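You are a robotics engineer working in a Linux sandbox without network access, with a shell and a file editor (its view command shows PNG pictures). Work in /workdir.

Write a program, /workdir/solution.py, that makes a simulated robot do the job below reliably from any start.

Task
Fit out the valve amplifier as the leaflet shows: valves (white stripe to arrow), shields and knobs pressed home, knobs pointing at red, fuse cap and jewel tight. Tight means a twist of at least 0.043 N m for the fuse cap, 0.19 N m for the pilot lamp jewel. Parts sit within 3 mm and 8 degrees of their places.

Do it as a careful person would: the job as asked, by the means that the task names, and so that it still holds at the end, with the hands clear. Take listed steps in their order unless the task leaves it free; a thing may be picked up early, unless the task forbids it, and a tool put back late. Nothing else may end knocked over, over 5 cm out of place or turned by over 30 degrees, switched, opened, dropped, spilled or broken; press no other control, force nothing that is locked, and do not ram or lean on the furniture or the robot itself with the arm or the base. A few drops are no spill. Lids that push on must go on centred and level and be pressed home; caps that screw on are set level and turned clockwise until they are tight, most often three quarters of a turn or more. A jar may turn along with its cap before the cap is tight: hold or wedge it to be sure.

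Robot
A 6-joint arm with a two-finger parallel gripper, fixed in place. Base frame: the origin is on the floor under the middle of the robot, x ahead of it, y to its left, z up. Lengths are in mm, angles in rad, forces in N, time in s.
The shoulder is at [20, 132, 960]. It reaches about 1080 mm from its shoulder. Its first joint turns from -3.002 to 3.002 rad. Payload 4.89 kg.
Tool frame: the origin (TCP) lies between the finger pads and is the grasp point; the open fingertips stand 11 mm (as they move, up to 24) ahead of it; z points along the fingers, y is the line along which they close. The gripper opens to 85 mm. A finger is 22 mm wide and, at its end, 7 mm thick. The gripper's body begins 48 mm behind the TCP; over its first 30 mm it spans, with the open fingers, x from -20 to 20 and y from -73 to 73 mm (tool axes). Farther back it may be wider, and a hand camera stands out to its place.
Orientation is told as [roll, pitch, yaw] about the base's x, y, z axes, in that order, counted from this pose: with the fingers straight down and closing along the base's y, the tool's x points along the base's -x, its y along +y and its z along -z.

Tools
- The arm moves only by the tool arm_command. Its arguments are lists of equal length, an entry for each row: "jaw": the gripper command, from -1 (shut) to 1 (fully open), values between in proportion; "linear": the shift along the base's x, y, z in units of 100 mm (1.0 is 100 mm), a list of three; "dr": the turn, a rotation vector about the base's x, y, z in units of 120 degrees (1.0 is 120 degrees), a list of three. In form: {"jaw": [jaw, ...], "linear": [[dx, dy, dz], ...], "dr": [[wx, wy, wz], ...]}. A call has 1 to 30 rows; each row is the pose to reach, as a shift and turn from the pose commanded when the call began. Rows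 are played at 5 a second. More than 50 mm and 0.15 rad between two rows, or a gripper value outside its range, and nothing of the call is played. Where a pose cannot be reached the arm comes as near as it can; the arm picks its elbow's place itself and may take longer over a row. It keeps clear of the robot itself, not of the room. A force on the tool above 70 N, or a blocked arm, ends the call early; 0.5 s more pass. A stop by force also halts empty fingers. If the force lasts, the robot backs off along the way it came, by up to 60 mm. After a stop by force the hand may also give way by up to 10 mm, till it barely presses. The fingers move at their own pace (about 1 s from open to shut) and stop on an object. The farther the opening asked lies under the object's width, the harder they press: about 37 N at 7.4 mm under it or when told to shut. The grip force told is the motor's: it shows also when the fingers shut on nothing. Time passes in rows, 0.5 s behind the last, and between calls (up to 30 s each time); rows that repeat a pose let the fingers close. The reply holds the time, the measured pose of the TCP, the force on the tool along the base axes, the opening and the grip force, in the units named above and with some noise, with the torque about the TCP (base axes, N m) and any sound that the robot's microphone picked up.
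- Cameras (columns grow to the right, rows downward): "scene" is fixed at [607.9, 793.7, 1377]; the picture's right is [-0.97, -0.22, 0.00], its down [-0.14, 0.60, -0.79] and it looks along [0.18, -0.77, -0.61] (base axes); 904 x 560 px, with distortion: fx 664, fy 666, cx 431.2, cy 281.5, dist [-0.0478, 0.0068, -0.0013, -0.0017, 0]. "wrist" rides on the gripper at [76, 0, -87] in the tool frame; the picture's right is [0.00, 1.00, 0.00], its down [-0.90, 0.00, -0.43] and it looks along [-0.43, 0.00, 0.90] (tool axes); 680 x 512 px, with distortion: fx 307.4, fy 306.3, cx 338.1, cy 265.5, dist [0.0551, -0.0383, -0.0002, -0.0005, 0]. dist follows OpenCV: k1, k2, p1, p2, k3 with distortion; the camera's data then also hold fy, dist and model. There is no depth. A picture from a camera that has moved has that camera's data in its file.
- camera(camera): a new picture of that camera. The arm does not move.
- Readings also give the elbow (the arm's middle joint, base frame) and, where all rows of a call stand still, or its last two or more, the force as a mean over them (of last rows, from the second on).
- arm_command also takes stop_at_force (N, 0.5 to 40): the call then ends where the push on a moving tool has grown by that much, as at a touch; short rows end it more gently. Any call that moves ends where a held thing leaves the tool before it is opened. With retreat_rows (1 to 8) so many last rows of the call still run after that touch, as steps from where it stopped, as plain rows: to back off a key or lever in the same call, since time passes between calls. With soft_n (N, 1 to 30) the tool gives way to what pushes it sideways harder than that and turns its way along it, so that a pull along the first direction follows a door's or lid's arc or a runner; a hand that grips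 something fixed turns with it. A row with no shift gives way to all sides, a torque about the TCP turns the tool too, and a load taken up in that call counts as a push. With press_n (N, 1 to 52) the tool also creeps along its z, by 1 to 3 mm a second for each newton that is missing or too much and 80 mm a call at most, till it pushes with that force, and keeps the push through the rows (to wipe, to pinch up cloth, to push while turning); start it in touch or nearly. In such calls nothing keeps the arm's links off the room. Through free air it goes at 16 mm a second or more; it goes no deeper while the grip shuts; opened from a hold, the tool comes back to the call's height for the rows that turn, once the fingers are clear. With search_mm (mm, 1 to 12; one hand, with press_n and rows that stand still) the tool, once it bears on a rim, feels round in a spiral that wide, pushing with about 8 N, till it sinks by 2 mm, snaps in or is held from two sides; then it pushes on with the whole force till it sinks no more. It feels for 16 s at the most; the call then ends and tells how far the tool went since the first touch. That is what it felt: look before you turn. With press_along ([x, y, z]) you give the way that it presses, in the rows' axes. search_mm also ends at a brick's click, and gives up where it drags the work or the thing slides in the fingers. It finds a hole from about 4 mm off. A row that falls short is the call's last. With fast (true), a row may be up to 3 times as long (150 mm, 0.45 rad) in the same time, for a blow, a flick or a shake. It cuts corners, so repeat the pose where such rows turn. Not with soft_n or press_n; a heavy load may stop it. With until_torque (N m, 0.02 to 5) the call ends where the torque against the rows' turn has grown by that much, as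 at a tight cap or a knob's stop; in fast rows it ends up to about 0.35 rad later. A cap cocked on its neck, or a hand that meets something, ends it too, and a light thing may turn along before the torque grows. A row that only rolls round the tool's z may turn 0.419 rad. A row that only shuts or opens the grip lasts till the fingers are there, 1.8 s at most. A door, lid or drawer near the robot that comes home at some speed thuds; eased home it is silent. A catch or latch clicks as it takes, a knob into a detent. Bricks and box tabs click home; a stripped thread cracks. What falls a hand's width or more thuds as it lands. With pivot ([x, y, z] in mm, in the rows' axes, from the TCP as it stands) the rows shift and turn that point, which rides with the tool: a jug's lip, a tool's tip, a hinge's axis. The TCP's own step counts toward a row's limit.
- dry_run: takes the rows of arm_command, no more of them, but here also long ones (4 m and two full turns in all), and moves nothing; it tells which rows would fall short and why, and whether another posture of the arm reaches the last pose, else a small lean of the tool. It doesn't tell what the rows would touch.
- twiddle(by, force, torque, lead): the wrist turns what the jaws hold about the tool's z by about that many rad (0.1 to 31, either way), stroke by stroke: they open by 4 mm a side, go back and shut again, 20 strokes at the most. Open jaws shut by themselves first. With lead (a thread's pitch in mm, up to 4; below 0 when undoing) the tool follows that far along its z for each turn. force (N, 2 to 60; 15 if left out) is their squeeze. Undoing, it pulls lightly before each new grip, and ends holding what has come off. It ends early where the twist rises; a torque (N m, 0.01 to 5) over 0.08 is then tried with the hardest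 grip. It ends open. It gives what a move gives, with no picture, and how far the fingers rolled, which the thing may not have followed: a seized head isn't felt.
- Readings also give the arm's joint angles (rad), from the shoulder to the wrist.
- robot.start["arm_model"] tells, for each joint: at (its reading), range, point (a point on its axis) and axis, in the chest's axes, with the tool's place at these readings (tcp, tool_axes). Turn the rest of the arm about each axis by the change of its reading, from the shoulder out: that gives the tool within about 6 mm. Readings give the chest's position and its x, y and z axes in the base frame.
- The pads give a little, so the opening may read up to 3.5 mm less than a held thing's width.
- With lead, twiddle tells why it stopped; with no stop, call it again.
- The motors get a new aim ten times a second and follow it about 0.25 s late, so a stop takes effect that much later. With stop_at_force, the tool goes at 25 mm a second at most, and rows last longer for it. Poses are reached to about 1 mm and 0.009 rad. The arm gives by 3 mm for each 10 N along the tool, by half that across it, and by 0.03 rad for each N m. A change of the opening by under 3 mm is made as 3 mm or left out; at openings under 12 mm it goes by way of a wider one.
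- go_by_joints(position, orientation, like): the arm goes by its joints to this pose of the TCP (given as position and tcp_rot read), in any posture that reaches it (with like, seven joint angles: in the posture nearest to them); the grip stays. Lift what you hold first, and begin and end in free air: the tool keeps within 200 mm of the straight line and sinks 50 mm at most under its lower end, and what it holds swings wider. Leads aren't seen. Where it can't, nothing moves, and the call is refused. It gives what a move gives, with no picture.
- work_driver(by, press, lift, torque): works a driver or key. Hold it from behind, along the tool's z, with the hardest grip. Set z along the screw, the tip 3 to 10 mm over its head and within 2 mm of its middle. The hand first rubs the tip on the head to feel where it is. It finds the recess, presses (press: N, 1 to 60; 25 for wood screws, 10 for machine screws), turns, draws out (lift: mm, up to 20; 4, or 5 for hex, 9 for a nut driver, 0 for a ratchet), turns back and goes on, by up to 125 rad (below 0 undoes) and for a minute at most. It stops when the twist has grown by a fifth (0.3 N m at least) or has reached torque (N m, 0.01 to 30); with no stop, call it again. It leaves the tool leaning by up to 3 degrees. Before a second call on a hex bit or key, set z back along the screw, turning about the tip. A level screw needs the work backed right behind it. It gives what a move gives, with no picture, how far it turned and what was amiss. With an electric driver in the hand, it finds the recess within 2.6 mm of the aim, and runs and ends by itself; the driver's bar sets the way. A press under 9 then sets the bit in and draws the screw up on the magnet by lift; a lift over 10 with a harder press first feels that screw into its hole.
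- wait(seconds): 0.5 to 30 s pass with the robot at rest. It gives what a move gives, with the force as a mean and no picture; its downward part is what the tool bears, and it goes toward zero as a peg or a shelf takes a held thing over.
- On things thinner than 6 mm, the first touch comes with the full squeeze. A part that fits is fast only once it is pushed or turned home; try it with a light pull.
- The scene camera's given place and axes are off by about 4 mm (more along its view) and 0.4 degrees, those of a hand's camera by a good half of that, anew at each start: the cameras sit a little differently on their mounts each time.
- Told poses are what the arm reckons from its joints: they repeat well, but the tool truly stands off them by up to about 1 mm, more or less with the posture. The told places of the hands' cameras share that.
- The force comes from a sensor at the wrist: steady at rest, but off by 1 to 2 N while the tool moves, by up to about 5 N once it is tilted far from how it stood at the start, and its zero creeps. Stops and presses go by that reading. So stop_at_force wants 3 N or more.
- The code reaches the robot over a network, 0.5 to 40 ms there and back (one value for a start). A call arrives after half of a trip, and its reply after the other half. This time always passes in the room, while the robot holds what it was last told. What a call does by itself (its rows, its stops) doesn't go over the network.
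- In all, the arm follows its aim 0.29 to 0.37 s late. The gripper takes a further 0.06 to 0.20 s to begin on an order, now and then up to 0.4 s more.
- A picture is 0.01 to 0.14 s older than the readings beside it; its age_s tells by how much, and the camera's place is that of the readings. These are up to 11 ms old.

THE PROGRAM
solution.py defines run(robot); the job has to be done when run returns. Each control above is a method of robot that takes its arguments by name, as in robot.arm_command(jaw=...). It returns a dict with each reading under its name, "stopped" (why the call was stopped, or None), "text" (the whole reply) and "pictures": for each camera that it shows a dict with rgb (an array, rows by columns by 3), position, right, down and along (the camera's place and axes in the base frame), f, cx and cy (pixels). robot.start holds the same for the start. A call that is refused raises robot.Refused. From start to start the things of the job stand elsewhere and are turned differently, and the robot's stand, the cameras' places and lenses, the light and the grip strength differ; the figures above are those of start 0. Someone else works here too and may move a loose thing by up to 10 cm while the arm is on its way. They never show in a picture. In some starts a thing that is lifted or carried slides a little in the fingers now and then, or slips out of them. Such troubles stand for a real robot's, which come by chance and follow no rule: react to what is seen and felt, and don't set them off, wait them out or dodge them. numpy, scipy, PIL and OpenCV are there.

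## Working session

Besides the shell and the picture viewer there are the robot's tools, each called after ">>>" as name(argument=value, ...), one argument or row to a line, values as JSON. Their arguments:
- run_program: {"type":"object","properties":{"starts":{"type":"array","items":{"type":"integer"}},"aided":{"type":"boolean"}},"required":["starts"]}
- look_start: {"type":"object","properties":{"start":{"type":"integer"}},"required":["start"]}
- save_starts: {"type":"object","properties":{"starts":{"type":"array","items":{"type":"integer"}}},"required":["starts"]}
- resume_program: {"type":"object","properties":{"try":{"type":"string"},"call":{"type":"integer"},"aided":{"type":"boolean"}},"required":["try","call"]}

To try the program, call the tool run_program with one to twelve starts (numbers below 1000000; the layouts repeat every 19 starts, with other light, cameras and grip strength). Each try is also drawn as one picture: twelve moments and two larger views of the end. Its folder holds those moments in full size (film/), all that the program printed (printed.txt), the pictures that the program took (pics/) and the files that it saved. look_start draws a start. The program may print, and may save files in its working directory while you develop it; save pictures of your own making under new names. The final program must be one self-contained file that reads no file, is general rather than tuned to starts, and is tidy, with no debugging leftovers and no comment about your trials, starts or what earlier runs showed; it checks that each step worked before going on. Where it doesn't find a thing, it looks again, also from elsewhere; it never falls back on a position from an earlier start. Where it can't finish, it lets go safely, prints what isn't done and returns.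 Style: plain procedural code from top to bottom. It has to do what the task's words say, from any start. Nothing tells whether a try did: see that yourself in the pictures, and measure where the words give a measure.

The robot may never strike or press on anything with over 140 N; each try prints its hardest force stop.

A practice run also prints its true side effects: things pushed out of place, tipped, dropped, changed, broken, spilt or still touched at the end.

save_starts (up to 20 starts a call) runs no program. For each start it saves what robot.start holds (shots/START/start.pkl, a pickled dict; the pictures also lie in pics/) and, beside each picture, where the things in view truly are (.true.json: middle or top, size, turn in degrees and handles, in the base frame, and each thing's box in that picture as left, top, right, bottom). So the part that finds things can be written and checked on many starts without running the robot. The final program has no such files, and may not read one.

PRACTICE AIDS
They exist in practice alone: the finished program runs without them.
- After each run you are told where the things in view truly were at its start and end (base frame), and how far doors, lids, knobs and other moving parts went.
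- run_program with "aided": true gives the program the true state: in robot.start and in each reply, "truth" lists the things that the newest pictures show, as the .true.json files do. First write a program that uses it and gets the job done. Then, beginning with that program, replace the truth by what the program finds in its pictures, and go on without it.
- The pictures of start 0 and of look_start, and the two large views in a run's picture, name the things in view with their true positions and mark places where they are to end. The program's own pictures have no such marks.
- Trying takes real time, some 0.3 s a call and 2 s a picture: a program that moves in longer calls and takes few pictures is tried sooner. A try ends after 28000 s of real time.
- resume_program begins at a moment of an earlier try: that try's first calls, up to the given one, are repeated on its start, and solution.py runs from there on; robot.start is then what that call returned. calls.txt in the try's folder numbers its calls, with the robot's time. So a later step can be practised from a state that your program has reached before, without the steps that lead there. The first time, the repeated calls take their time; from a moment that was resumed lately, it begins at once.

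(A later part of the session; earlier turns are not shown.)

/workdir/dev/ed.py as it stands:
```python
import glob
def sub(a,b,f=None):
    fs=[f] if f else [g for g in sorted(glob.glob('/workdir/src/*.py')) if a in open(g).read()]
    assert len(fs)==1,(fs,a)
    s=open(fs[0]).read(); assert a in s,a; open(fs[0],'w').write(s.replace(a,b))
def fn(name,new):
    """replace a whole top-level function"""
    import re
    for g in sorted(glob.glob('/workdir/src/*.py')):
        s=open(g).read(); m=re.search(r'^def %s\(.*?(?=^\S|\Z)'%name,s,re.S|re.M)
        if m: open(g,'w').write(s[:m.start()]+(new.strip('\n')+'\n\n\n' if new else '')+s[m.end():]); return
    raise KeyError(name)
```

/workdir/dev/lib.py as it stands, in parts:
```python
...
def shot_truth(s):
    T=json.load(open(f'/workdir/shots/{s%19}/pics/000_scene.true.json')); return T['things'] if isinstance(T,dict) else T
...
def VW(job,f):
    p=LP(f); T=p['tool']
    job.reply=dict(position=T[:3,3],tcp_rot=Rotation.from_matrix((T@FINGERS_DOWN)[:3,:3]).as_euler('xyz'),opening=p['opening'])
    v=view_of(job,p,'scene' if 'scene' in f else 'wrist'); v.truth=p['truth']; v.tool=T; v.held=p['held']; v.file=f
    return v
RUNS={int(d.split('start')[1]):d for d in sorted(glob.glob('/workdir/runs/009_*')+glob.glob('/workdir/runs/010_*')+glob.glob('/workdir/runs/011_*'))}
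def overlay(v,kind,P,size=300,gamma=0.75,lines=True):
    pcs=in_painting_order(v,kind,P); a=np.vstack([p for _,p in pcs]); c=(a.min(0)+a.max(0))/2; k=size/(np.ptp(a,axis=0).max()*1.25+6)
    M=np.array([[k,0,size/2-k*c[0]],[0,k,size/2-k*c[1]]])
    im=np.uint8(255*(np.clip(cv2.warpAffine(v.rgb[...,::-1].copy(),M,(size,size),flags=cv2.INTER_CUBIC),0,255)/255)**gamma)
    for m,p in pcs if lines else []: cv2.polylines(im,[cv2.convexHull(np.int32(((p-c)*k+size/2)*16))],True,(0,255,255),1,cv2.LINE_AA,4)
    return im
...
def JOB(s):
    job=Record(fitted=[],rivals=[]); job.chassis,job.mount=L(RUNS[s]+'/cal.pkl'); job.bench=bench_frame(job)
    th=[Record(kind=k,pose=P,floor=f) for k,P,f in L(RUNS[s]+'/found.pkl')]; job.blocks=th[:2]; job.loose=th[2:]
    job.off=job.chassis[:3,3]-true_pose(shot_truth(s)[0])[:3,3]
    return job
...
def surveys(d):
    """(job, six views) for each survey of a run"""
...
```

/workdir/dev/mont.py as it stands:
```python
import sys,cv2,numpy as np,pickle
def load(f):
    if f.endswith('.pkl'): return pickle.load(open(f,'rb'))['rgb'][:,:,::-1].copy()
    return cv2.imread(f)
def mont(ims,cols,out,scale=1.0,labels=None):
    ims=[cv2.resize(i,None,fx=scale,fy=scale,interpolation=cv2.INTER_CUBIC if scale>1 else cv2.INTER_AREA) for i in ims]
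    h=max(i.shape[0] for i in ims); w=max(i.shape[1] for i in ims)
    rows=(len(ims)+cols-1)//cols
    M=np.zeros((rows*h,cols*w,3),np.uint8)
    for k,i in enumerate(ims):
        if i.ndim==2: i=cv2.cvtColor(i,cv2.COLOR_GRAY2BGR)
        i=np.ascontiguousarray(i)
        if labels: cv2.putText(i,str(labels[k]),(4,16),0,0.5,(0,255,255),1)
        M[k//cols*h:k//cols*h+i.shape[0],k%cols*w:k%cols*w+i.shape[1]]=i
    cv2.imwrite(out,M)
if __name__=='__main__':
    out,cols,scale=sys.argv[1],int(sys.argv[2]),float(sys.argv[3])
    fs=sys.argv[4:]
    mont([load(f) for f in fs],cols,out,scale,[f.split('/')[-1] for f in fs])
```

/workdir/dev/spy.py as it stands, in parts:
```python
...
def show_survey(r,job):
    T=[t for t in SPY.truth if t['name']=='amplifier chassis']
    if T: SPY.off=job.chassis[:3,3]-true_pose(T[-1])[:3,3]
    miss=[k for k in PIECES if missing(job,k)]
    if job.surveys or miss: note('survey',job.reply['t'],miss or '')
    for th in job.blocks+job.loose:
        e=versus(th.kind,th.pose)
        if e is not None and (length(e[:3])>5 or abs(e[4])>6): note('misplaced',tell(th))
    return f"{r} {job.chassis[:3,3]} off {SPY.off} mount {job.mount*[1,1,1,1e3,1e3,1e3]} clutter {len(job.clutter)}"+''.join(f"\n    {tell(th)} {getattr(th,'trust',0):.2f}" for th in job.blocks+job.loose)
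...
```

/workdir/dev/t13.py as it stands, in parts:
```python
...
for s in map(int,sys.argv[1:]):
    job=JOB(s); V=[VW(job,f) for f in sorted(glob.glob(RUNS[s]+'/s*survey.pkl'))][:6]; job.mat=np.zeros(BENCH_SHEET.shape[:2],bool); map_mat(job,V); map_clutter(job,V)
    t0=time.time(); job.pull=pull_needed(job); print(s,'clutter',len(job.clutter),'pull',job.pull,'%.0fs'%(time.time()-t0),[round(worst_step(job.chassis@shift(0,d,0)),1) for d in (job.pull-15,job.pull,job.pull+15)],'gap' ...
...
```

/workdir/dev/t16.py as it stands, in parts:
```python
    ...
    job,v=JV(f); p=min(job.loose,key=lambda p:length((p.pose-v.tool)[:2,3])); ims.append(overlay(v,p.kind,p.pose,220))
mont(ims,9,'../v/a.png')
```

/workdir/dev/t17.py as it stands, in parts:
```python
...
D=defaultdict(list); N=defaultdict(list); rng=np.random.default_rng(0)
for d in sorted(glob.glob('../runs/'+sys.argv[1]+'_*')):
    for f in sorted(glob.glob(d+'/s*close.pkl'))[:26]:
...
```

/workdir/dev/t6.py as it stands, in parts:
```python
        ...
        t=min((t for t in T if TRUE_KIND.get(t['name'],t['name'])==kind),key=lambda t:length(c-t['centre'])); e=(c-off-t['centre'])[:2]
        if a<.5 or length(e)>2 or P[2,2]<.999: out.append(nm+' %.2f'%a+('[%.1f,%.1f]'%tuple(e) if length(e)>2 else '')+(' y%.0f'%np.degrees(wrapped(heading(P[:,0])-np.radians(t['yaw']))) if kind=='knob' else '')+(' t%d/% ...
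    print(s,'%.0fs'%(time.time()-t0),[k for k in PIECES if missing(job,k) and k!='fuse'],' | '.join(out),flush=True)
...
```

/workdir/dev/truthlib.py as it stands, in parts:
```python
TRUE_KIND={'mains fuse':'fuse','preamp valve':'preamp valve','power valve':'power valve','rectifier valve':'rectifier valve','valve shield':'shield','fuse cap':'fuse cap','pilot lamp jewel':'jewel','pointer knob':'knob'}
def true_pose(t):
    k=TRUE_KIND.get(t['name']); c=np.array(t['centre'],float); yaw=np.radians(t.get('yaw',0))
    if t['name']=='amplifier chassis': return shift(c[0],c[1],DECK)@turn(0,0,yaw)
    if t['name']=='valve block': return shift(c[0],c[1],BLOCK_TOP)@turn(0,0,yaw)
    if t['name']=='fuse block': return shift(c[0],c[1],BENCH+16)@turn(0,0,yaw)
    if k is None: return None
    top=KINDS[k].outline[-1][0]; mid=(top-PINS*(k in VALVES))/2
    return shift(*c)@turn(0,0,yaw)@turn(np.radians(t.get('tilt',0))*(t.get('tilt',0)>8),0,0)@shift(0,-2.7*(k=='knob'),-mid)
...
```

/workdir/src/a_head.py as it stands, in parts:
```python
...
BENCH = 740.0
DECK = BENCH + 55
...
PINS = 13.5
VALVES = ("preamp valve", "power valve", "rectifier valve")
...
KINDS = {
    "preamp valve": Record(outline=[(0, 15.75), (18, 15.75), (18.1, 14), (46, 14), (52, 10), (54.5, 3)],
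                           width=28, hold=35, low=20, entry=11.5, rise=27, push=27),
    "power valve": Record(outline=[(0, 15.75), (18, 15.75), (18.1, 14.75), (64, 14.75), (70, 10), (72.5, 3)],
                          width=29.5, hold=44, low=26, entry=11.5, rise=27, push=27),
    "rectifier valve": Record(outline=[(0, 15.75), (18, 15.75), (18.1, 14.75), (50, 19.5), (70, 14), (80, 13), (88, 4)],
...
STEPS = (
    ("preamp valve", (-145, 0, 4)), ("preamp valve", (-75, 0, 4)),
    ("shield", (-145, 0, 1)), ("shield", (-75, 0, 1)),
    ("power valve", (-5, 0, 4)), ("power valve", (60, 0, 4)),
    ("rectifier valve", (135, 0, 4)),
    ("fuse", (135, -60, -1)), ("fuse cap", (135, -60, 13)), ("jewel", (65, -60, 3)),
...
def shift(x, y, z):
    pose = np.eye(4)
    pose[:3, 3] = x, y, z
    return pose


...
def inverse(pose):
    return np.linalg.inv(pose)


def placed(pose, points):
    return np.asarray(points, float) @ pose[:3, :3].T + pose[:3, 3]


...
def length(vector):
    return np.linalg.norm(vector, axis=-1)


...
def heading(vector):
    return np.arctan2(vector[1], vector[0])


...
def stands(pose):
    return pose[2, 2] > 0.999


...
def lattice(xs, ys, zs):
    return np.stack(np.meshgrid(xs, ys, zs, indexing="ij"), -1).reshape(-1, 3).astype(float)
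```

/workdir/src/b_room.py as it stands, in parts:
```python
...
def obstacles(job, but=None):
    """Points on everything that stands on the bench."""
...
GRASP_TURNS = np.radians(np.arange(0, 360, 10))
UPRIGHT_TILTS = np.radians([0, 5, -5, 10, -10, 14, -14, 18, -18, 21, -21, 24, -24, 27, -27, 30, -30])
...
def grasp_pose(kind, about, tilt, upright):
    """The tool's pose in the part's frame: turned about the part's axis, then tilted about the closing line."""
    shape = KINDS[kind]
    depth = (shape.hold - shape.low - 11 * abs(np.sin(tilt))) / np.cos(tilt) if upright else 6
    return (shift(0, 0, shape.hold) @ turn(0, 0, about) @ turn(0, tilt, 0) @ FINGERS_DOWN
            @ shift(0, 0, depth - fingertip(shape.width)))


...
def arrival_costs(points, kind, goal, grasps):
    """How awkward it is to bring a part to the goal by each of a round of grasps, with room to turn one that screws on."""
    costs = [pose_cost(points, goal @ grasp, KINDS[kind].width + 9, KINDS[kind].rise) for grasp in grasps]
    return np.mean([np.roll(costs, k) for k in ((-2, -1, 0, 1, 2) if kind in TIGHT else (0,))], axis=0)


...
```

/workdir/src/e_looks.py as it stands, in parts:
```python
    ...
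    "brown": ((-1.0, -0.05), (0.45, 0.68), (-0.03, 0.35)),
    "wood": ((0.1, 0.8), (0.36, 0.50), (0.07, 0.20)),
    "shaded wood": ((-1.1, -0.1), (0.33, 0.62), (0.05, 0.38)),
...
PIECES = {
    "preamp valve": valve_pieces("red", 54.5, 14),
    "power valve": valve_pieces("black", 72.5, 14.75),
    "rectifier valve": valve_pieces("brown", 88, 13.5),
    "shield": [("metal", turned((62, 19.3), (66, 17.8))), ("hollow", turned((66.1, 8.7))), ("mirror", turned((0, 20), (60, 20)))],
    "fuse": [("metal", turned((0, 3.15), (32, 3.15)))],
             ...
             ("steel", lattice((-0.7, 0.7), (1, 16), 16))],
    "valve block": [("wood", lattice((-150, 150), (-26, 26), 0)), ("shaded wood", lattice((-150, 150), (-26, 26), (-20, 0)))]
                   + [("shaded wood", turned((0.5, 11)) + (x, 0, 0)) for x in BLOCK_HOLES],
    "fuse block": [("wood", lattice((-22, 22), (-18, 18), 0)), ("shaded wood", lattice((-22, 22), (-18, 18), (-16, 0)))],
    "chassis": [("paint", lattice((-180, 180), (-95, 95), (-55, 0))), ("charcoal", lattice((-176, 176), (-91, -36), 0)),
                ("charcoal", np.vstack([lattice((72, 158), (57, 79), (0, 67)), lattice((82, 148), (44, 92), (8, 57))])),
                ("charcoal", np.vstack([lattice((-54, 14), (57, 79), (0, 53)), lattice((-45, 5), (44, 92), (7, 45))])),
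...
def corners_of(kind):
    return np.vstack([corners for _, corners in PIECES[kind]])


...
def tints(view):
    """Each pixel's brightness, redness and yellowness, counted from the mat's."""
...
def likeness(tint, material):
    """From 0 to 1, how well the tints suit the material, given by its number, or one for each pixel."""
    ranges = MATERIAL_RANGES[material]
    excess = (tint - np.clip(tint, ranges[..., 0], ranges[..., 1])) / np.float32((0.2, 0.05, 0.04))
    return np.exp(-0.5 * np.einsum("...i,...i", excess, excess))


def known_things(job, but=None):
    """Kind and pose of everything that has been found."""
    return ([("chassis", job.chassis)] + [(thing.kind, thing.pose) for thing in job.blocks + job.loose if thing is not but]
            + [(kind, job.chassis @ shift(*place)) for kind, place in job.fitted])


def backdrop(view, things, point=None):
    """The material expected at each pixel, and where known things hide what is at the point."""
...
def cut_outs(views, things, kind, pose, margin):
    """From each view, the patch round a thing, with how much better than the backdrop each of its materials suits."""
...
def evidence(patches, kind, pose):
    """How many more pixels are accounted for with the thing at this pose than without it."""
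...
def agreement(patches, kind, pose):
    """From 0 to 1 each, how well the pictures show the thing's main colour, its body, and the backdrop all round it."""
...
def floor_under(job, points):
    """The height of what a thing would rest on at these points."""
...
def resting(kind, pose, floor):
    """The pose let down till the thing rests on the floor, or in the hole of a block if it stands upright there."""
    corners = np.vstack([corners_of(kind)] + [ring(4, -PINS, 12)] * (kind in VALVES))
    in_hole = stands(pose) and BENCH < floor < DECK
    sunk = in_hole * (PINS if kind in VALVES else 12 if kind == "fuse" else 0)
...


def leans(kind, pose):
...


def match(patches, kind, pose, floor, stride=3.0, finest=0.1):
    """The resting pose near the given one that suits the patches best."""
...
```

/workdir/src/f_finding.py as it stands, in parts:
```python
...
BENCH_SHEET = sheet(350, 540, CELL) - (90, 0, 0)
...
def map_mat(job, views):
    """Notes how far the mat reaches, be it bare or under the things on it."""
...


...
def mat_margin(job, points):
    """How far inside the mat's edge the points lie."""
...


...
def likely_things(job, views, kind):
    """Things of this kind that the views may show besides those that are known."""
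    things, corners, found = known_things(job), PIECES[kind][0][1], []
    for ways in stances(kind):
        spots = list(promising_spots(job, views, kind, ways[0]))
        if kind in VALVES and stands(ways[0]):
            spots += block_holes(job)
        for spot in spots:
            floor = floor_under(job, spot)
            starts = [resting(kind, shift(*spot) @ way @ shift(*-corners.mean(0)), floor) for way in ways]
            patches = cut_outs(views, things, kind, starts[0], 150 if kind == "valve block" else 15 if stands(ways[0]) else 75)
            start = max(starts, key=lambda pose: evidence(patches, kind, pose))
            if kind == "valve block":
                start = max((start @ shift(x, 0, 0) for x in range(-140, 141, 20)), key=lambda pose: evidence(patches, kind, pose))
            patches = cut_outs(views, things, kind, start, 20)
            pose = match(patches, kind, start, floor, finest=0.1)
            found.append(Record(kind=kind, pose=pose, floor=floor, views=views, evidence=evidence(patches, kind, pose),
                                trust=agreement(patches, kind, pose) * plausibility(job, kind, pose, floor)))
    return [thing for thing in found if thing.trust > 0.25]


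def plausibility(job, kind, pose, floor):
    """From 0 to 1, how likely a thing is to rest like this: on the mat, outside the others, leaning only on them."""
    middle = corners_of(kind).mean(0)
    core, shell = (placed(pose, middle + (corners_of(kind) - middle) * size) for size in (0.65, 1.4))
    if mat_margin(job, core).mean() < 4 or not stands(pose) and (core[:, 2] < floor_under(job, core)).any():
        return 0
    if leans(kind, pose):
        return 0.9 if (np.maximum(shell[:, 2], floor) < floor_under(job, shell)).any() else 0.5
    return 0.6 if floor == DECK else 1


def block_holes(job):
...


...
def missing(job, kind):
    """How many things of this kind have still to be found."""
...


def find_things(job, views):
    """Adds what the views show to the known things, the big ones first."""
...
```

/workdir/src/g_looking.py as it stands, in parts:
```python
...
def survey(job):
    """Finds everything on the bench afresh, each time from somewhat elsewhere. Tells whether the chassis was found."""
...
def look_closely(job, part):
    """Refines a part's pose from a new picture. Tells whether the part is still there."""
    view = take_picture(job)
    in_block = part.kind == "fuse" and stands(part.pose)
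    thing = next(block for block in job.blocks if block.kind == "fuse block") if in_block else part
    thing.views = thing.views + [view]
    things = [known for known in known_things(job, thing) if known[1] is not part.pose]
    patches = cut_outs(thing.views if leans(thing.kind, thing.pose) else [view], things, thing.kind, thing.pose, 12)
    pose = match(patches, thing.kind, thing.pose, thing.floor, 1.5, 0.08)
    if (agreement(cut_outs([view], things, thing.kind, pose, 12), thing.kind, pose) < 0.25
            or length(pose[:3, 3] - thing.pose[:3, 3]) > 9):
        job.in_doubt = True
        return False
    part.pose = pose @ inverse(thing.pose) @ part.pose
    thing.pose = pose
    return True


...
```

```bash
cd /workdir/dev; export OMP_NUM_THREADS=1; python - <<'E'
from ed import *
sub('''            found.append(Record(kind=kind, pose=pose, floor=floor, views=views, evidence=evidence(patches, kind, pose),
                                trust=agreement(patches, kind, pose) * plausibility(job, kind, pose, floor)))''',
'''            colour, body, rim = agreement(patches, kind, pose)
            found.append(Record(kind=kind, pose=pose, floor=floor, views=views, evidence=evidence(patches, kind, pose),
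                                trust=np.sqrt(colour * body) * rim * plausibility(job, kind, pose, floor)))''')
sub('''    if (agreement(cut_outs([view], things, thing.kind, pose, 12), thing.kind, pose) < 0.25
            or length(pose[:3, 3] - thing.pose[:3, 3]) > 9):
''','''    _, body, rim = agreement(cut_outs([view], things, thing.kind, pose, 12), thing.kind, pose)
    if body * rim < 0.22 or length(pose[:3, 3] - thing.pose[:3, 3]) > 9:
''')
sub("+glob.glob('/workdir/runs/011_*')","",'lib.py')
E
cat > t18.py <<'E'
from lib import *
def report(tag,job,V):
    T=sum([v.truth or [] for v in V],[]); C=[t for t in T if t['name']=='amplifier chassis']
    off=job.chassis[:3,3]-true_pose(C[-1])[:3,3] if C else 0
    t0=time.time(); out=[]; job.mat=np.zeros(BENCH_SHEET.shape[:2],bool); job.blocks=[]; job.loose=[]; map_mat(job,V); find_things(job,V)
    for th in job.blocks+job.loose:
        if not hasattr(th,'trust'): continue
        kind,P,a=th.kind,th.pose,th.trust; nm=kind[:3]+kind[-1]
        c=placed(P,(0,2.7*(kind=='knob'),(KINDS[kind].outline[-1][0]-PINS*(kind in VALVES))/2)) if kind in KINDS else P[:3,3]
        t=min((t for t in T if TRUE_KIND.get(t['name'],t['name'])==kind),key=lambda t:length(c-t['centre']),default=dict(centre=c,tilt=0,yaw=0)); e=(c-off-t['centre'])[:2]
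        if a<.5 or length(e)>2.5 or P[2,2]<.999: out.append(nm+' %.2f'%a+('[%.1f,%.1f]'%tuple(e) if length(e)>2.5 else '')+(' t%d/%d'%(np.degrees(np.arccos(P[2,2])),t['tilt']) if P[2,2]<.999 or t['tilt']>3 else ''))
    print(tag,'%.0fs'%(time.time()-t0),[k for k in PIECES if missing(job,k)],' | '.join(out),flush=True)
if __name__=='__main__':
  for a in sys.argv[1:]:
    if a=='old':
        for s in RUNS:
            job=JOB(s); report(s,job,[VW(job,f) for f in sorted(glob.glob(RUNS[s]+'/s*survey.pkl'))][:6])
    else:
        for d in sorted(glob.glob('../runs/'+a+'*')):
            for i,(job,V) in zip(range(3),surveys(d)): report(d[8:]+'.%d'%i,job,V[:6])
E
python t18.py old > /tmp/a.txt & python t18.py 011 > /tmp/b.txt; wait; cat /tmp/a.txt /tmp/b.txt
```

```text
0 13s [] rece 0.49
1 14s [] powe 0.65 t91/91
10 14s [] powe 0.73 t91/91 | rece 0.59 t85/86
11 14s [] pree 0.64 t92/93 | powe 0.63 t91/91
12 15s [] fusk 0.60[-2.8,1.9] | powe 0.81 t91/91 | rece 0.54 t36/37 | pree 0.49 t54/55
14 13s [] powe 0.59[3.7,-2.1] t91/91
2 13s [] powe 0.71 t91/91
3 14s [] powe 0.79 t91/91 | pree 0.53 t29/29 | rece 0.50
6 14s [] powe 0.67 t91/91
8 12s [] powe 0.68 t91/91 | rece 0.49
011_start10.0 14s [] powe 0.74 t91/91 | rece 0.61 t85/86
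011_start10.1 13s [] powe 0.76 t91/91
011_start11.0 14s [] pree 0.64 t92/93 | powe 0.63 t91/91
011_start11.1 15s [] pree 0.67 t92/93 | powe 0.60 t91/91 | rece 0.42
011_start11.2 13s ['rectifier valve'] powe 0.67 t91/91 | pree 0.64 t92/93 | powe 0.47 | pree 0.45
011_start12.0 14s [] powe 0.81 t91/91 | rece 0.53 t34/37 | pree 0.49 t54/55
011_start2.0 13s [] powe 0.72 t91/91
011_start2.1 4s [] 
011_start3.0 14s [] powe 0.79 t91/91 | pree 0.53 t27/29
011_start6.0 13s [] powe 0.65 t91/91
011_start7.0 14s [] powe 0.71 t91/91 | rece 0.48
011_start7.1 13s [] powe 0.74 t91/91 | powe 0.47 | pree 0.46 | rece 0.38 | pree 0.38
```

```bash
cd /workdir/dev; export OMP_NUM_THREADS=1; cat > t19.py <<'E'
from lib import *
ims=[]
for d,i in (('011_start11',2),('011_start7',1)):
    job,V=list(zip(range(3),surveys('../runs/'+d)))[i][1]; V=V[:6]
    map_mat(job,V); find_things(job,V); job.loose=[]
    T=sum([v.truth for v in V],[]); print([(t['centre'],t['yaw']) for t in T if t['name'] in('valve block','rectifier valve')][:3], job.blocks[0].pose[:3,3],np.degrees(heading(job.blocks[0].pose[:,0])))
    for h in block_holes(job):
        o=[]
        for k in VALVES:
            P=resting(k,shift(*h),h[2]); pa=cut_outs(V,known_things(job),k,P,20); Q=match(pa,k,P,h[2]); o.append('%s %5.0f %s d%.0f'%(k[:3],evidence(pa,k,Q),agreement(pa,k,Q),length((Q-P)[:3,3])))
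        print(h,' | '.join(o))
    t=[t for t in T if t['name']=='rectifier valve'][0]
    ims+=[overlay(v,'valve block',job.blocks[0].pose,500) for v in V[:3]]
mont(ims,3,'../v/a.png')
E
python t19.py
```

```text
[([676.0, 273.0, 797.0], -120.0), ([676.0, 273.0, 797.0], -120.0), ([676.0, 273.0, 750.0], -95.0)] [675.43 272.56 760.  ] 84.72690180982929
[664.4  153.07 760.  ] pre   671 [0.67 0.63 0.72] d89 | pow  -915 [0.13 0.   0.89] d17 | rec  -935 [0.42 0.   0.83] d5
[669.91 212.82 760.  ] pre  2785 [0.   0.4  0.49] d27 | pow  4389 [0.83 0.74 0.58] d6 | rec  3383 [0.34 0.53 0.57] d14
[675.43 272.56 760.  ] pre  3453 [0.01 0.36 0.42] d11 | pow  5655 [0.62 0.6  0.48] d4 | rec  6552 [0.59 0.8  0.6 ] d2
[680.94 332.31 760.  ] pre   689 [0.01 0.17 0.68] d57 | pow   659 [0.43 0.   0.77] d21 | rec  3284 [0.69 0.75 0.6 ] d57
[686.45 392.05 760.  ] pre  3947 [0.63 0.7  0.68] d4 | pow  3065 [0.36 0.46 0.58] d10 | rec  3415 [0.47 0.55 0.69] d5
[([746.0, 269.0, 797.0], -112.0), ([746.0, 269.0, 797.0], -112.0), ([746.0, 269.0, 750.0], -87.0)] [743.92 270.89 760.  ] 93.32126873679164
[750.87 151.09 760.  ] pre  3853 [0.63 0.73 0.67] d3 | pow  3211 [0.51 0.49 0.46] d14 | rec  3331 [0.46 0.45 0.47] d18
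[747.39 210.99 760.  ] pre  3969 [0.   0.44 0.54] d3 | pow  6981 [0.87 0.76 0.58] d3 | rec  5489 [0.38 0.69 0.56] d3
[743.92 270.89 760.  ] pre  4110 [0.01 0.43 0.48] d2 | pow  6459 [0.49 0.62 0.53] d2 | rec  7422 [0.55 0.8  0.57] d2
[740.44 330.79 760.  ] pre  5406 [0.48 0.7  0.65] d4 | pow  5259 [0.51 0.66 0.55] d10 | rec  5011 [0.38 0.66 0.67] d5
[736.97 390.69 760.  ] pre  1137 [0.79 0.75 0.8 ] d59 | pow  1197 [0.53 0.36 0.74] d55 | rec  1460 [0.37 0.5  0.74] d58
```

View /workdir/v/a.png

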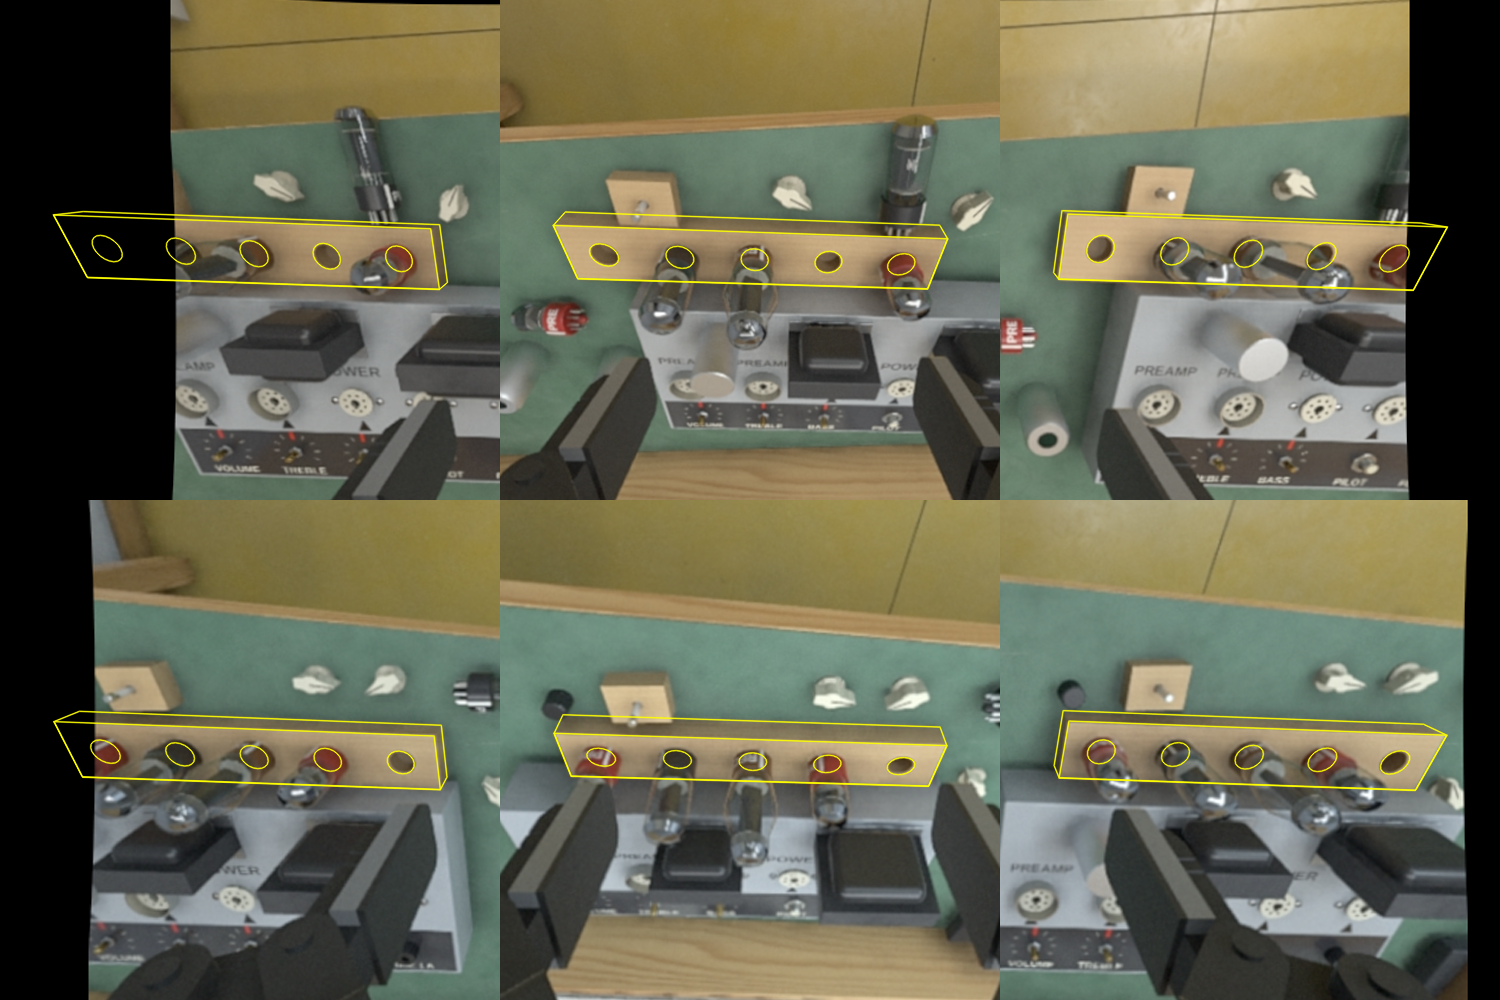

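```bash
cd /workdir/dev; export OMP_NUM_THREADS=1; cat > t19.py <<'E'
from lib import *
for d,i in (('011_start11',2),):
    job,V=list(zip(range(3),surveys('../runs/'+d)))[i][1]; V=V[:6]
    map_mat(job,V); find_things(job,V); job.loose=[p for p in job.loose if p.kind=='shield']
    F=[t for k in VALVES for t in likely_things(job,V,k)]
    for t in sorted(F,key=lambda t:-t.evidence*t.trust**.5)[:22]: print(t.kind[:3],t.pose[:3,3],t.pose[:3,2],round(t.evidence),round(t.trust,2))
    print(mat_margin(job,np.array(block_holes(job))))
E
python t19.py
```

```text
pow [646.71 385.79 756.09] [-1.    0.   -0.02] 6933 0.67
pow [686.89 261.85 773.99] [-0.15  0.09  0.98] 7147 0.37
rec [677.3  272.56 760.  ] [0. 0. 1.] 6552 0.41
pow [678.43 202.69 774.98] [0.06 0.95 0.31] 6706 0.35
pre [739.32  92.26 756.62] [-0.05 -1.   -0.05] 4914 0.64
pow [687.53 269.74 775.62] [-0.16 -0.98  0.12] 7256 0.28
pow [685.49 268.92 776.09] [-0.05 -1.   -0.02] 7160 0.29
pow [677.88 203.46 776.09] [ 0.05  1.   -0.02] 6658 0.28
pow [681.56 202.09 774.26] [-0.09  0.91  0.41] 6197 0.31
pow [675.6  212.54 760.  ] [0. 0. 1.] 4960 0.47
pow [643.68 383.96 753.11] [-0.5   0.38  0.78] 4643 0.5
pow [629.94 386.09 754.88] [ 0.95 -0.02  0.32] 5020 0.38
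pow [678.43 269.56 760.  ] [0. 0. 1.] 5655 0.29
pow [679.98 264.96 760.  ] [0. 0. 1.] 6023 0.25
pow [675.91 214.69 760.  ] [0. 0. 1.] 4389 0.45
pre [739.26  92.06 756.64] [-0.04 -1.   -0.05] 4907 0.32
pre [739.12  92.31 756.65] [-0.03 -1.   -0.05] 4911 0.32
pre [690.2  390.93 760.  ] [0. 0. 1.] 3947 0.45
pre [690.43 390.79 760.  ] [0. 0. 1.] 3942 0.45
pre [690.04 391.16 760.15] [ 0.02 -0.03  1.  ] 3298 0.53
rec [677.94 275.31 760.  ] [0. 0. 1.] 3284 0.43
rec [690.95 391.3  760.  ] [0. 0. 1.] 3415 0.35
[ 80.62  85.59  92.5   97.5  102.5 ]
```

```bash
cd /workdir/dev; export OMP_NUM_THREADS=1; cat > t19.py <<'E'
from lib import *
ims=[]
for d,i in (('011_start11',2),('011_start7',1),('011_start3',0)):
    job,V=list(zip(range(3),surveys('../runs/'+d)))[i][1]; V=V[:6]
    map_mat(job,V); find_things(job,V)
    T=sum([v.truth for v in V],[]); print({(t['name'][:3],*t['centre']) for t in T if 'valve' in t['name'] or 'chassis' in t['name']}, job.chassis[:3,3])
    print([(p.kind[:3],p.pose[:3,3]) for p in job.loose if p.kind in VALVES])
    for v in V[1:3]:
        ex=backdrop(v,known_things(job))[0]; lk=likeness(tints(v),ex); im=v.rgb[...,::-1].copy(); im[...,2]+=(1-lk)*150*(ex>0); im[...,0]+=(1-lk)*100*(ex>0); ims.append(np.uint8(np.clip(im,0,255))[:400])
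mont(ims,2,'../v/a.png',1.2)
E
python t19.py
```

```text
{('pre', 689.0, 391.0, 781.0), ('pow', 674.0, 213.0, 790.0), ('pow', 617.0, 387.0, 755.0), ('val', 818.0, 108.0, 773.0), ('val', 805.0, 8.0, 773.0), ('rec', 676.0, 273.0, 797.0), ('val', 676.0, 273.0, 750.0), ('amp', 804.0, 345.0, 801.0), ('pre', 739.0, 71.0, 755.0)} [804.41 344.31 795.  ]
[('pow', array([646.71, 385.79, 756.09])), ('pre', array([739.32,  92.26, 756.62])), ('pow', array([675.6 , 212.54, 760.  ])), ('pre', array([690.2 , 390.93, 760.  ]))]
{('amp', 868.0, 257.0, 801.0), ('rec', 746.0, 269.0, 797.0), ('pow', 669.0, 475.0, 755.0), ('pow', 750.0, 209.0, 790.0), ('pre', 754.0, 149.0, 781.0), ('val', 746.0, 269.0, 750.0), ('val', 915.0, -33.0, 773.0), ('val', 680.0, -124.0, 773.0), ('pre', 745.0, 329.0, 781.0)} [866.9  259.59 795.  ]
[('pow', array([669.55, 447.04, 756.09])), ('pow', array([750.13, 211.5 , 760.  ])), ('pre', array([753.77, 151.43, 760.  ])), ('rec', array([745.85, 271.22, 760.  ])), ('pre', array([744.19, 330.79, 760.  ]))]
{('pow', 821.0, -70.0, 755.0), ('pre', 772.0, -175.0, 773.0), ('pow', 632.0, -265.0, 790.0), ('amp', 752.0, -363.0, 801.0), ('val', 498.0, -324.0, 773.0), ('val', 671.0, -220.0, 750.0), ('pre', 592.0, -310.0, 781.0), ('val', 550.0, -583.0, 773.0), ('rec', 671.0, -220.0, 797.0)} [ 752.49 -362.    795.  ]
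[('pow', array([803.64, -93.51, 756.09])), ('pow', array([ 632.15, -263.82,  760.07])), ('pre', array([ 592.57, -308.47,  760.02])), ('pre', array([ 765.76, -168.01,  753.77])), ('rec', array([ 672.4 , -219.93,  760.06]))]
```

View /workdir/v/a.png

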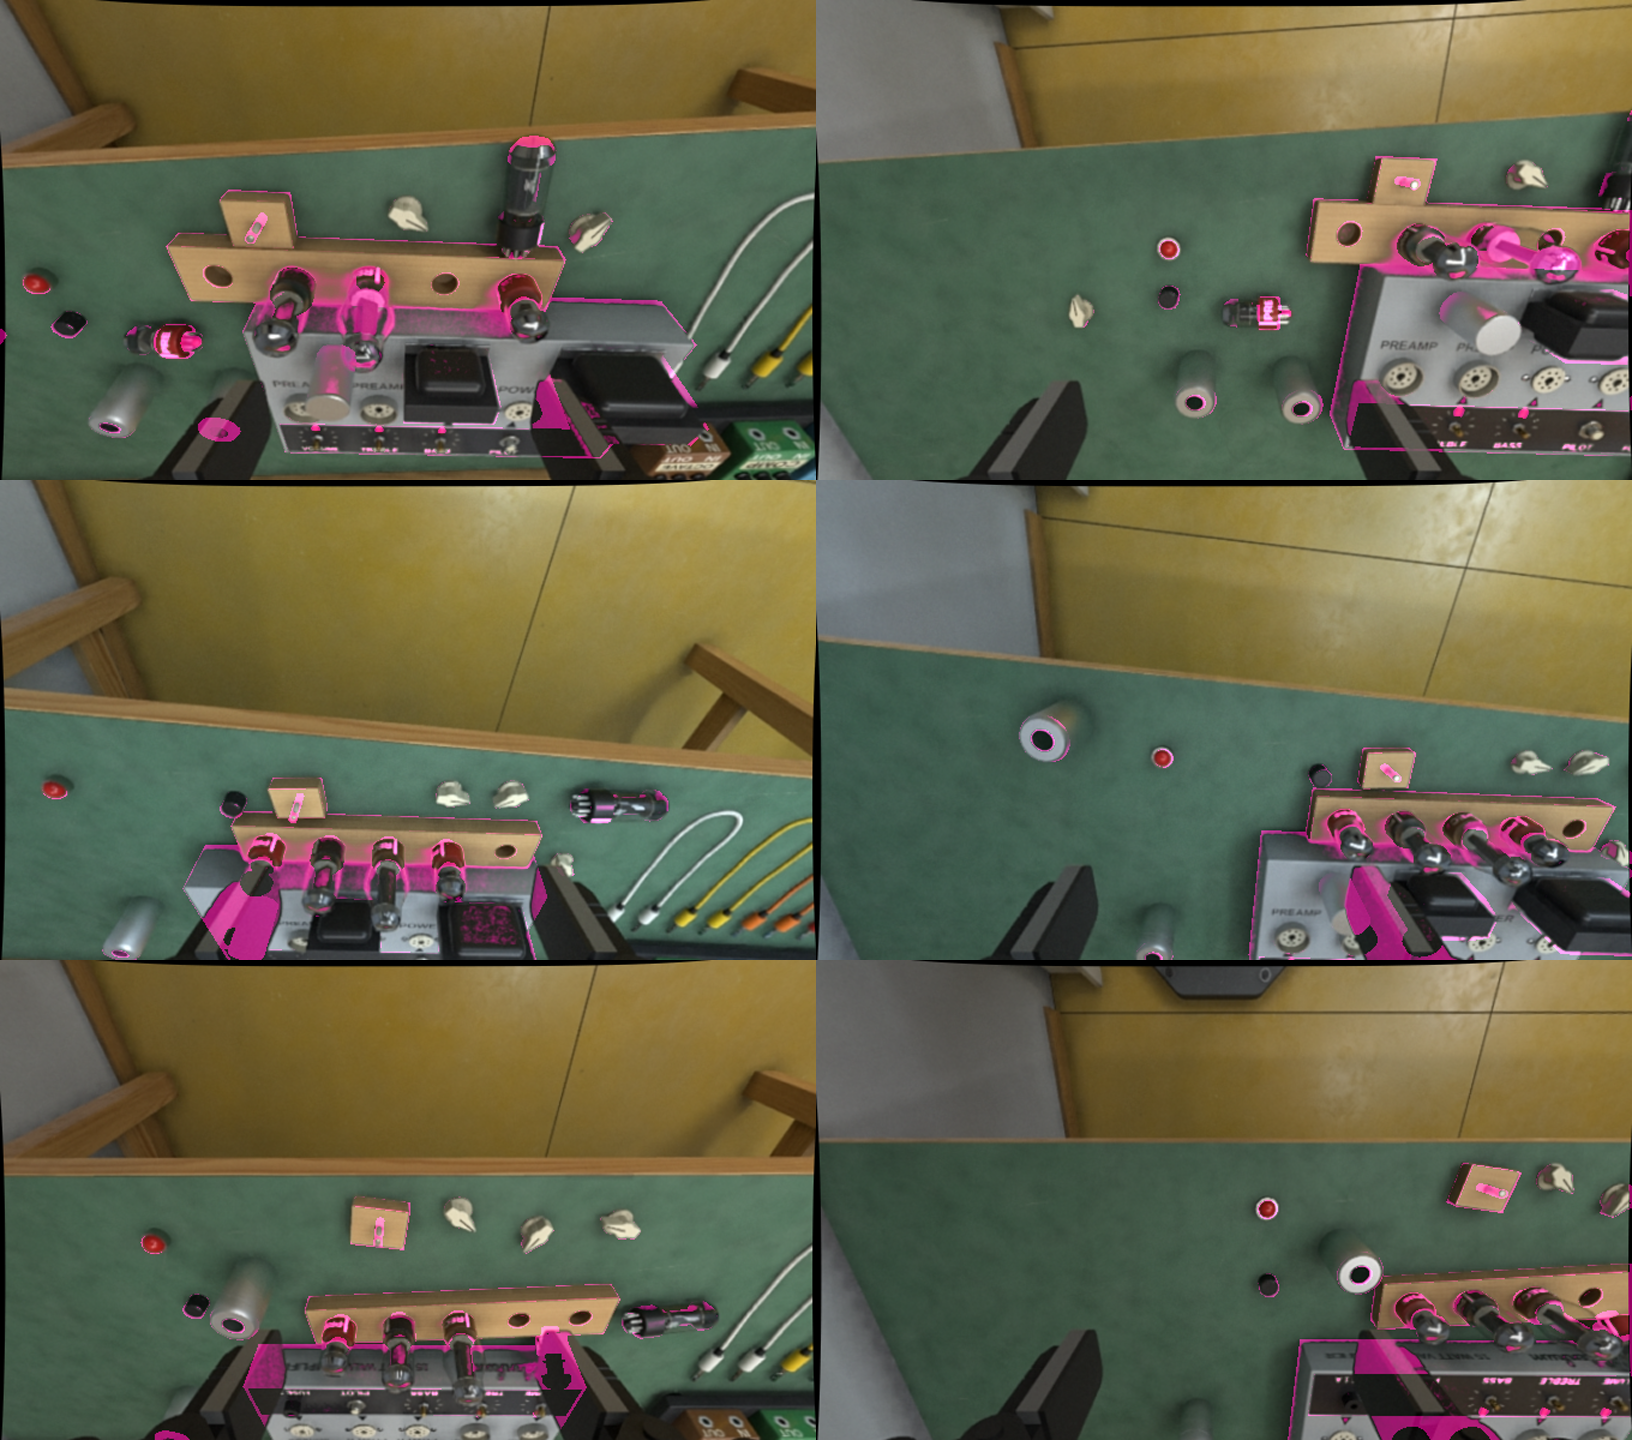

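```bash
cd /workdir/dev; export OMP_NUM_THREADS=1; python - <<'E'
from ed import *
sub('''    "wood": ((0.1, 0.8), (0.36, 0.50), (0.07, 0.20)),''','''    "wood": ((-0.2, 0.8), (0.36, 0.50), (0.05, 0.20)),''')
sub('''    "chassis": [("paint", lattice((-180, 180), (-95, 95), (-55, 0))), ("charcoal", lattice((-176, 176), (-91, -36), 0)),
''','''    "chassis": [("steel", lattice((-180, 180), (-95, 95), (-55, 0))), ("paint", lattice((-180, 180), (-95, 95), 0)),
                ("charcoal", lattice((-176, 176), (-91, -36), 0)),
''')
sub('''    if leans(kind, pose):
        return 0.9 if (np.maximum(shell[:, 2], floor) < floor_under(job, shell)).any() else 0.5
    return 0.6 if floor == DECK else 1
''','''    if leans(kind, pose):
        return 0.9 if (np.maximum(shell[:, 2], floor) < floor_under(job, shell)).any() and floor == BENCH else 0.45
    return 1 if floor == BENCH or stands(pose) and floor < DECK else 0.6
''')
E
python t18.py old > /tmp/a.txt & python t18.py 011 > /tmp/b.txt; wait; cat /tmp/a.txt /tmp/b.txt; python t17.py 011
```

```text
0 13s [] 
1 14s [] powe 0.65 t91/91
10 15s [] powe 0.74 t91/91 | rece 0.59 t85/86
11 14s [] pree 0.64 t92/93 | powe 0.63 t91/91
12 14s [] fusk 0.62[-2.8,1.2] | powe 0.81 t91/91 | rece 0.54 t35/37 | pree 0.50 t54/55
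14 13s [] powe 0.59[3.7,-2.1] t91/91
2 12s [] powe 0.71 t91/91
3 13s [] powe 0.79 t91/91 | pree 0.54 t29/29
6 14s [] powe 0.68 t91/91
8 12s [] powe 0.68 t91/91
011_start10.0 14s [] powe 0.74 t91/91 | rece 0.62 t85/86
011_start10.1 14s [] powe 0.76 t91/91
011_start11.0 14s [] pree 0.64 t92/93 | powe 0.63 t91/91
011_start11.1 15s [] pree 0.67 t92/93 | powe 0.61 t91/91
011_start11.2 13s [] powe 0.68 t91/91 | pree 0.64 t92/93
011_start12.0 14s [] powe 0.81 t91/91 | rece 0.55 t34/37 | pree 0.51 t52/55
011_start2.0 12s [] powe 0.72 t91/91
011_start2.1 4s [] 
011_start3.0 13s [] powe 0.79 t91/91 | pree 0.55 t28/29
011_start6.0 13s [] powe 0.66 t91/91
011_start7.0 13s [] powe 0.71 t91/91
011_start7.1 13s [] powe 0.74 t91/91
../runs/011_start2/s042close.pkl fuse cap [0.01 0.   0.96] 6.0
shield 12 med [0.9  0.73 0.98] min [0.84 0.66 0.95] 0.65 | neg 2 [0.37 0.   0.66] [0. 0.]
rectifier valve 13 med [0.66 0.77 0.89] min [0.4  0.64 0.8 ] 0.51 | neg 2 [0.12 0.39 0.51] [0.  0.2]
fuse cap 8 med [0.91 0.75 0.96] min [0.01 0.   0.96] 0.0 | neg 7 [0.   0.   0.96] [0. 0. 0.]
preamp valve 74 med [0.54 0.61 0.94] min [0.06 0.52 0.75] 0.46 | neg 7 [0.   0.18 0.95] [0.02 0.07 0.11]
power valve 39 med [0.76 0.67 0.94] min [0.6  0.52 0.65] 0.47 | neg 3 [0.79 0.65 0.73] [0.   0.29 0.43]
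fuse block 5 med [0.95 0.94 0.97] min [0.92 0.93 0.93] 0.87 | neg 1 [0. 0. 0.] [0.]
jewel 5 med [0.94 0.93 0.96] min [0.84 0.88 0.96] 0.84 | neg 6 [0.   0.05 0.96] [0.   0.   0.05]
knob 16 med [0.96 0.93 0.96] min [0.89 0.88 0.96] 0.85 | neg 5 [0.   0.   0.97] [0. 0. 0.]
```

```bash
cd /workdir/dev; export OMP_NUM_THREADS=1; cat > t20.py <<'E'
from lib import *
def costs(chassis):
    o=[]
    for number, (kind, place) in enumerate(STEPS):
        points = obstacles(Record(chassis=chassis, blocks=[], loose=[], fitted=STEPS[:number], clutter=np.zeros((0, 3))))
        best=(np.inf,0)
        for tilt in UPRIGHT_TILTS:
            if 4*abs(tilt)>best[0]: break
            g=[grasp_pose(kind, about, tilt, True) for about in GRASP_TURNS]
            c=arrival_costs(points, kind, chassis @ shift(*place), g[9::18] if kind == "knob" else g).min()
            best=min(best,(c+4*abs(tilt),c,round(abs(np.degrees(tilt)))))
        o.append('%s%.1f/%d'%(kind[0],best[1],best[2]) if best[0]<np.inf else kind[0]+'---')
    return ' '.join(o)
for s in map(int,sys.argv[1:]):
    T=shot_truth(s); C=true_pose(T[0]); B=[t for t in T if t['name']=='valve block']
    print(s,C[:3,3],'block gap',B and (placed(inverse(C)@true_pose(B[0]),corners_of('valve block'))[:,1].min()-95).round())
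    for d in {7:(20,30,40),10:(40,50,60,70),11:(70,80,90,100,110,120),14:(0,10,20,30)}.get(s,(0,)): print('  ',d,costs(C@shift(0,d,0)),flush=True)
E
python t20.py 7 10 14 0 > /tmp/a.txt & python t20.py 11 5 9 12 17 > /tmp/b.txt; wait; cat /tmp/a.txt /tmp/b.txt
```

```text
7 [918. 264. 795.] block gap []
   20 p0.0/0 p0.0/0 s0.5/0 s0.6/0 p0.0/0 p0.3/0 r0.2/10 f2.2/18 f4.5/18 j2.1/10 k0.6/5 k0.5/10 k0.5/10
   30 p0.0/0 p0.0/0 s0.5/0 s0.6/0 p0.0/0 p0.1/0 r0.1/5 f1.0/14 f2.5/14 j1.0/10 k0.5/5 k0.5/5 k0.5/10
   40 p0.0/0 p0.0/0 s0.5/0 s0.6/0 p0.0/0 p0.1/0 r0.1/5 f0.3/14 f1.3/14 j0.9/10 k0.8/0 k0.5/5 k0.5/5
10 [985. 148. 795.] block gap []
   40 p0.0/0 p0.0/0 s0.8/0 s0.6/5 p0.0/5 p0.0/10 r0.3/10 f3.9/18 f--- j3.3/14 k0.8/10 k1.1/10 k0.5/14
   50 p0.0/0 p0.0/0 s0.5/0 s0.6/0 p0.0/0 p0.0/5 r0.2/10 f2.4/18 f--- j2.3/14 k0.5/10 k0.5/10 k0.5/14
   60 p0.0/0 p0.0/0 s0.5/0 s0.6/0 p0.0/0 p0.1/0 r0.1/5 f1.5/14 f3.0/14 j1.7/10 k0.5/10 k0.5/10 k0.5/10
   70 p0.0/0 p0.0/0 s0.5/0 s0.6/0 p0.0/0 p0.0/0 r0.1/5 f0.4/14 f1.5/14 j0.9/10 k0.5/5 k0.5/5 k0.5/10
14 [878. 291. 795.] block gap []
   0 p0.0/0 p0.0/0 s0.5/0 s0.6/0 p0.0/0 p0.1/0 r0.3/5 f2.1/14 f4.4/18 j1.2/10 k0.5/5 k0.5/5 k0.5/10
   10 p0.0/0 p0.0/0 s0.5/0 s0.6/0 p0.0/0 p0.1/0 r0.1/5 f0.7/14 f2.1/14 j0.9/10 k0.5/0 k0.5/5 k0.5/5
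   20 p0.0/0 p0.0/0 s0.5/0 s0.6/0 p0.0/0 p0.1/0 r0.1/5 f0.2/14 f1.2/14 j1.2/5 k0.5/0 k0.5/0 k0.5/5
   30 p0.0/0 p0.0/0 s0.5/0 s0.6/0 p0.0/0 p0.1/0 r0.0/0 f0.3/10 f1.1/10 j0.5/5 k0.5/0 k0.5/0 k0.6/0
0 [856. 202. 795.] block gap 26.0
   0 p0.0/0 p0.0/0 s0.5/0 s0.6/0 p0.0/0 p0.1/0 r0.0/0 f0.1/10 f0.5/10 j0.6/0 k0.5/0 k0.5/0 k0.5/0
11 [931. 341. 795.] block gap []
   70 p0.0/0 p0.0/0 s0.5/0 s0.6/0 p0.0/0 p0.3/5 r0.3/14 f6.3/21 f--- j2.4/14 k0.5/0 k0.7/0 k0.5/10
   80 p0.0/0 p0.0/0 s0.5/0 s0.6/0 p0.0/0 p0.2/0 r0.1/14 f4.1/18 f--- j1.7/10 k0.5/0 k0.5/0 k0.5/5
   90 p0.0/0 p0.0/0 s0.5/0 s0.6/0 p0.0/0 p0.1/0 r0.1/14 f2.8/18 f--- j1.0/10 k0.5/0 k0.5/0 k0.5/5
   100 p0.0/0 p0.0/0 s0.5/0 s0.6/0 p0.0/0 p0.1/0 r0.3/5 f1.9/14 f--- j0.9/10 k0.5/0 k0.5/0 k0.6/0
   110 p0.0/0 p0.0/0 s0.5/0 s0.6/0 p0.0/0 p0.1/0 r0.0/5 f0.7/14 f2.3/14 j0.7/5 k0.5/0 k0.5/0 k0.5/0
   120 p0.0/0 p0.0/0 s0.5/0 s0.6/0 p0.0/0 p0.1/0 r0.0/5 f0.3/14 f1.6/14 j0.5/5 k0.5/0 k0.5/0 k0.5/0
5 [ 843. -137.  795.] block gap 51.0
   0 p0.0/0 p0.0/0 s0.5/0 s0.6/0 p0.0/0 p0.0/0 r0.0/0 f0.3/0 f0.5/0 j0.4/0 k0.5/0 k0.5/0 k0.5/0
9 [897.  35. 795.] block gap []
   0 p0.0/0 p0.0/0 s0.5/0 s0.6/0 p0.0/0 p0.0/0 r0.0/0 f0.1/10 f0.5/10 j0.4/5 k0.5/0 k0.5/0 k0.6/0
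12 [794. 271. 795.] block gap 61.0
   0 p0.0/0 p0.0/0 s0.5/0 s0.6/0 p0.0/0 p0.1/0 r0.0/0 f0.2/5 f0.7/0 j0.4/0 k0.5/0 k0.5/0 k0.5/0
17 [831. 330. 795.] block gap []
   0 p0.0/0 p0.0/0 s0.5/0 s0.6/0 p0.0/0 p0.1/0 r0.0/5 f0.2/14 f1.4/14 j0.6/5 k0.5/0 k0.5/0 k0.5/0
```

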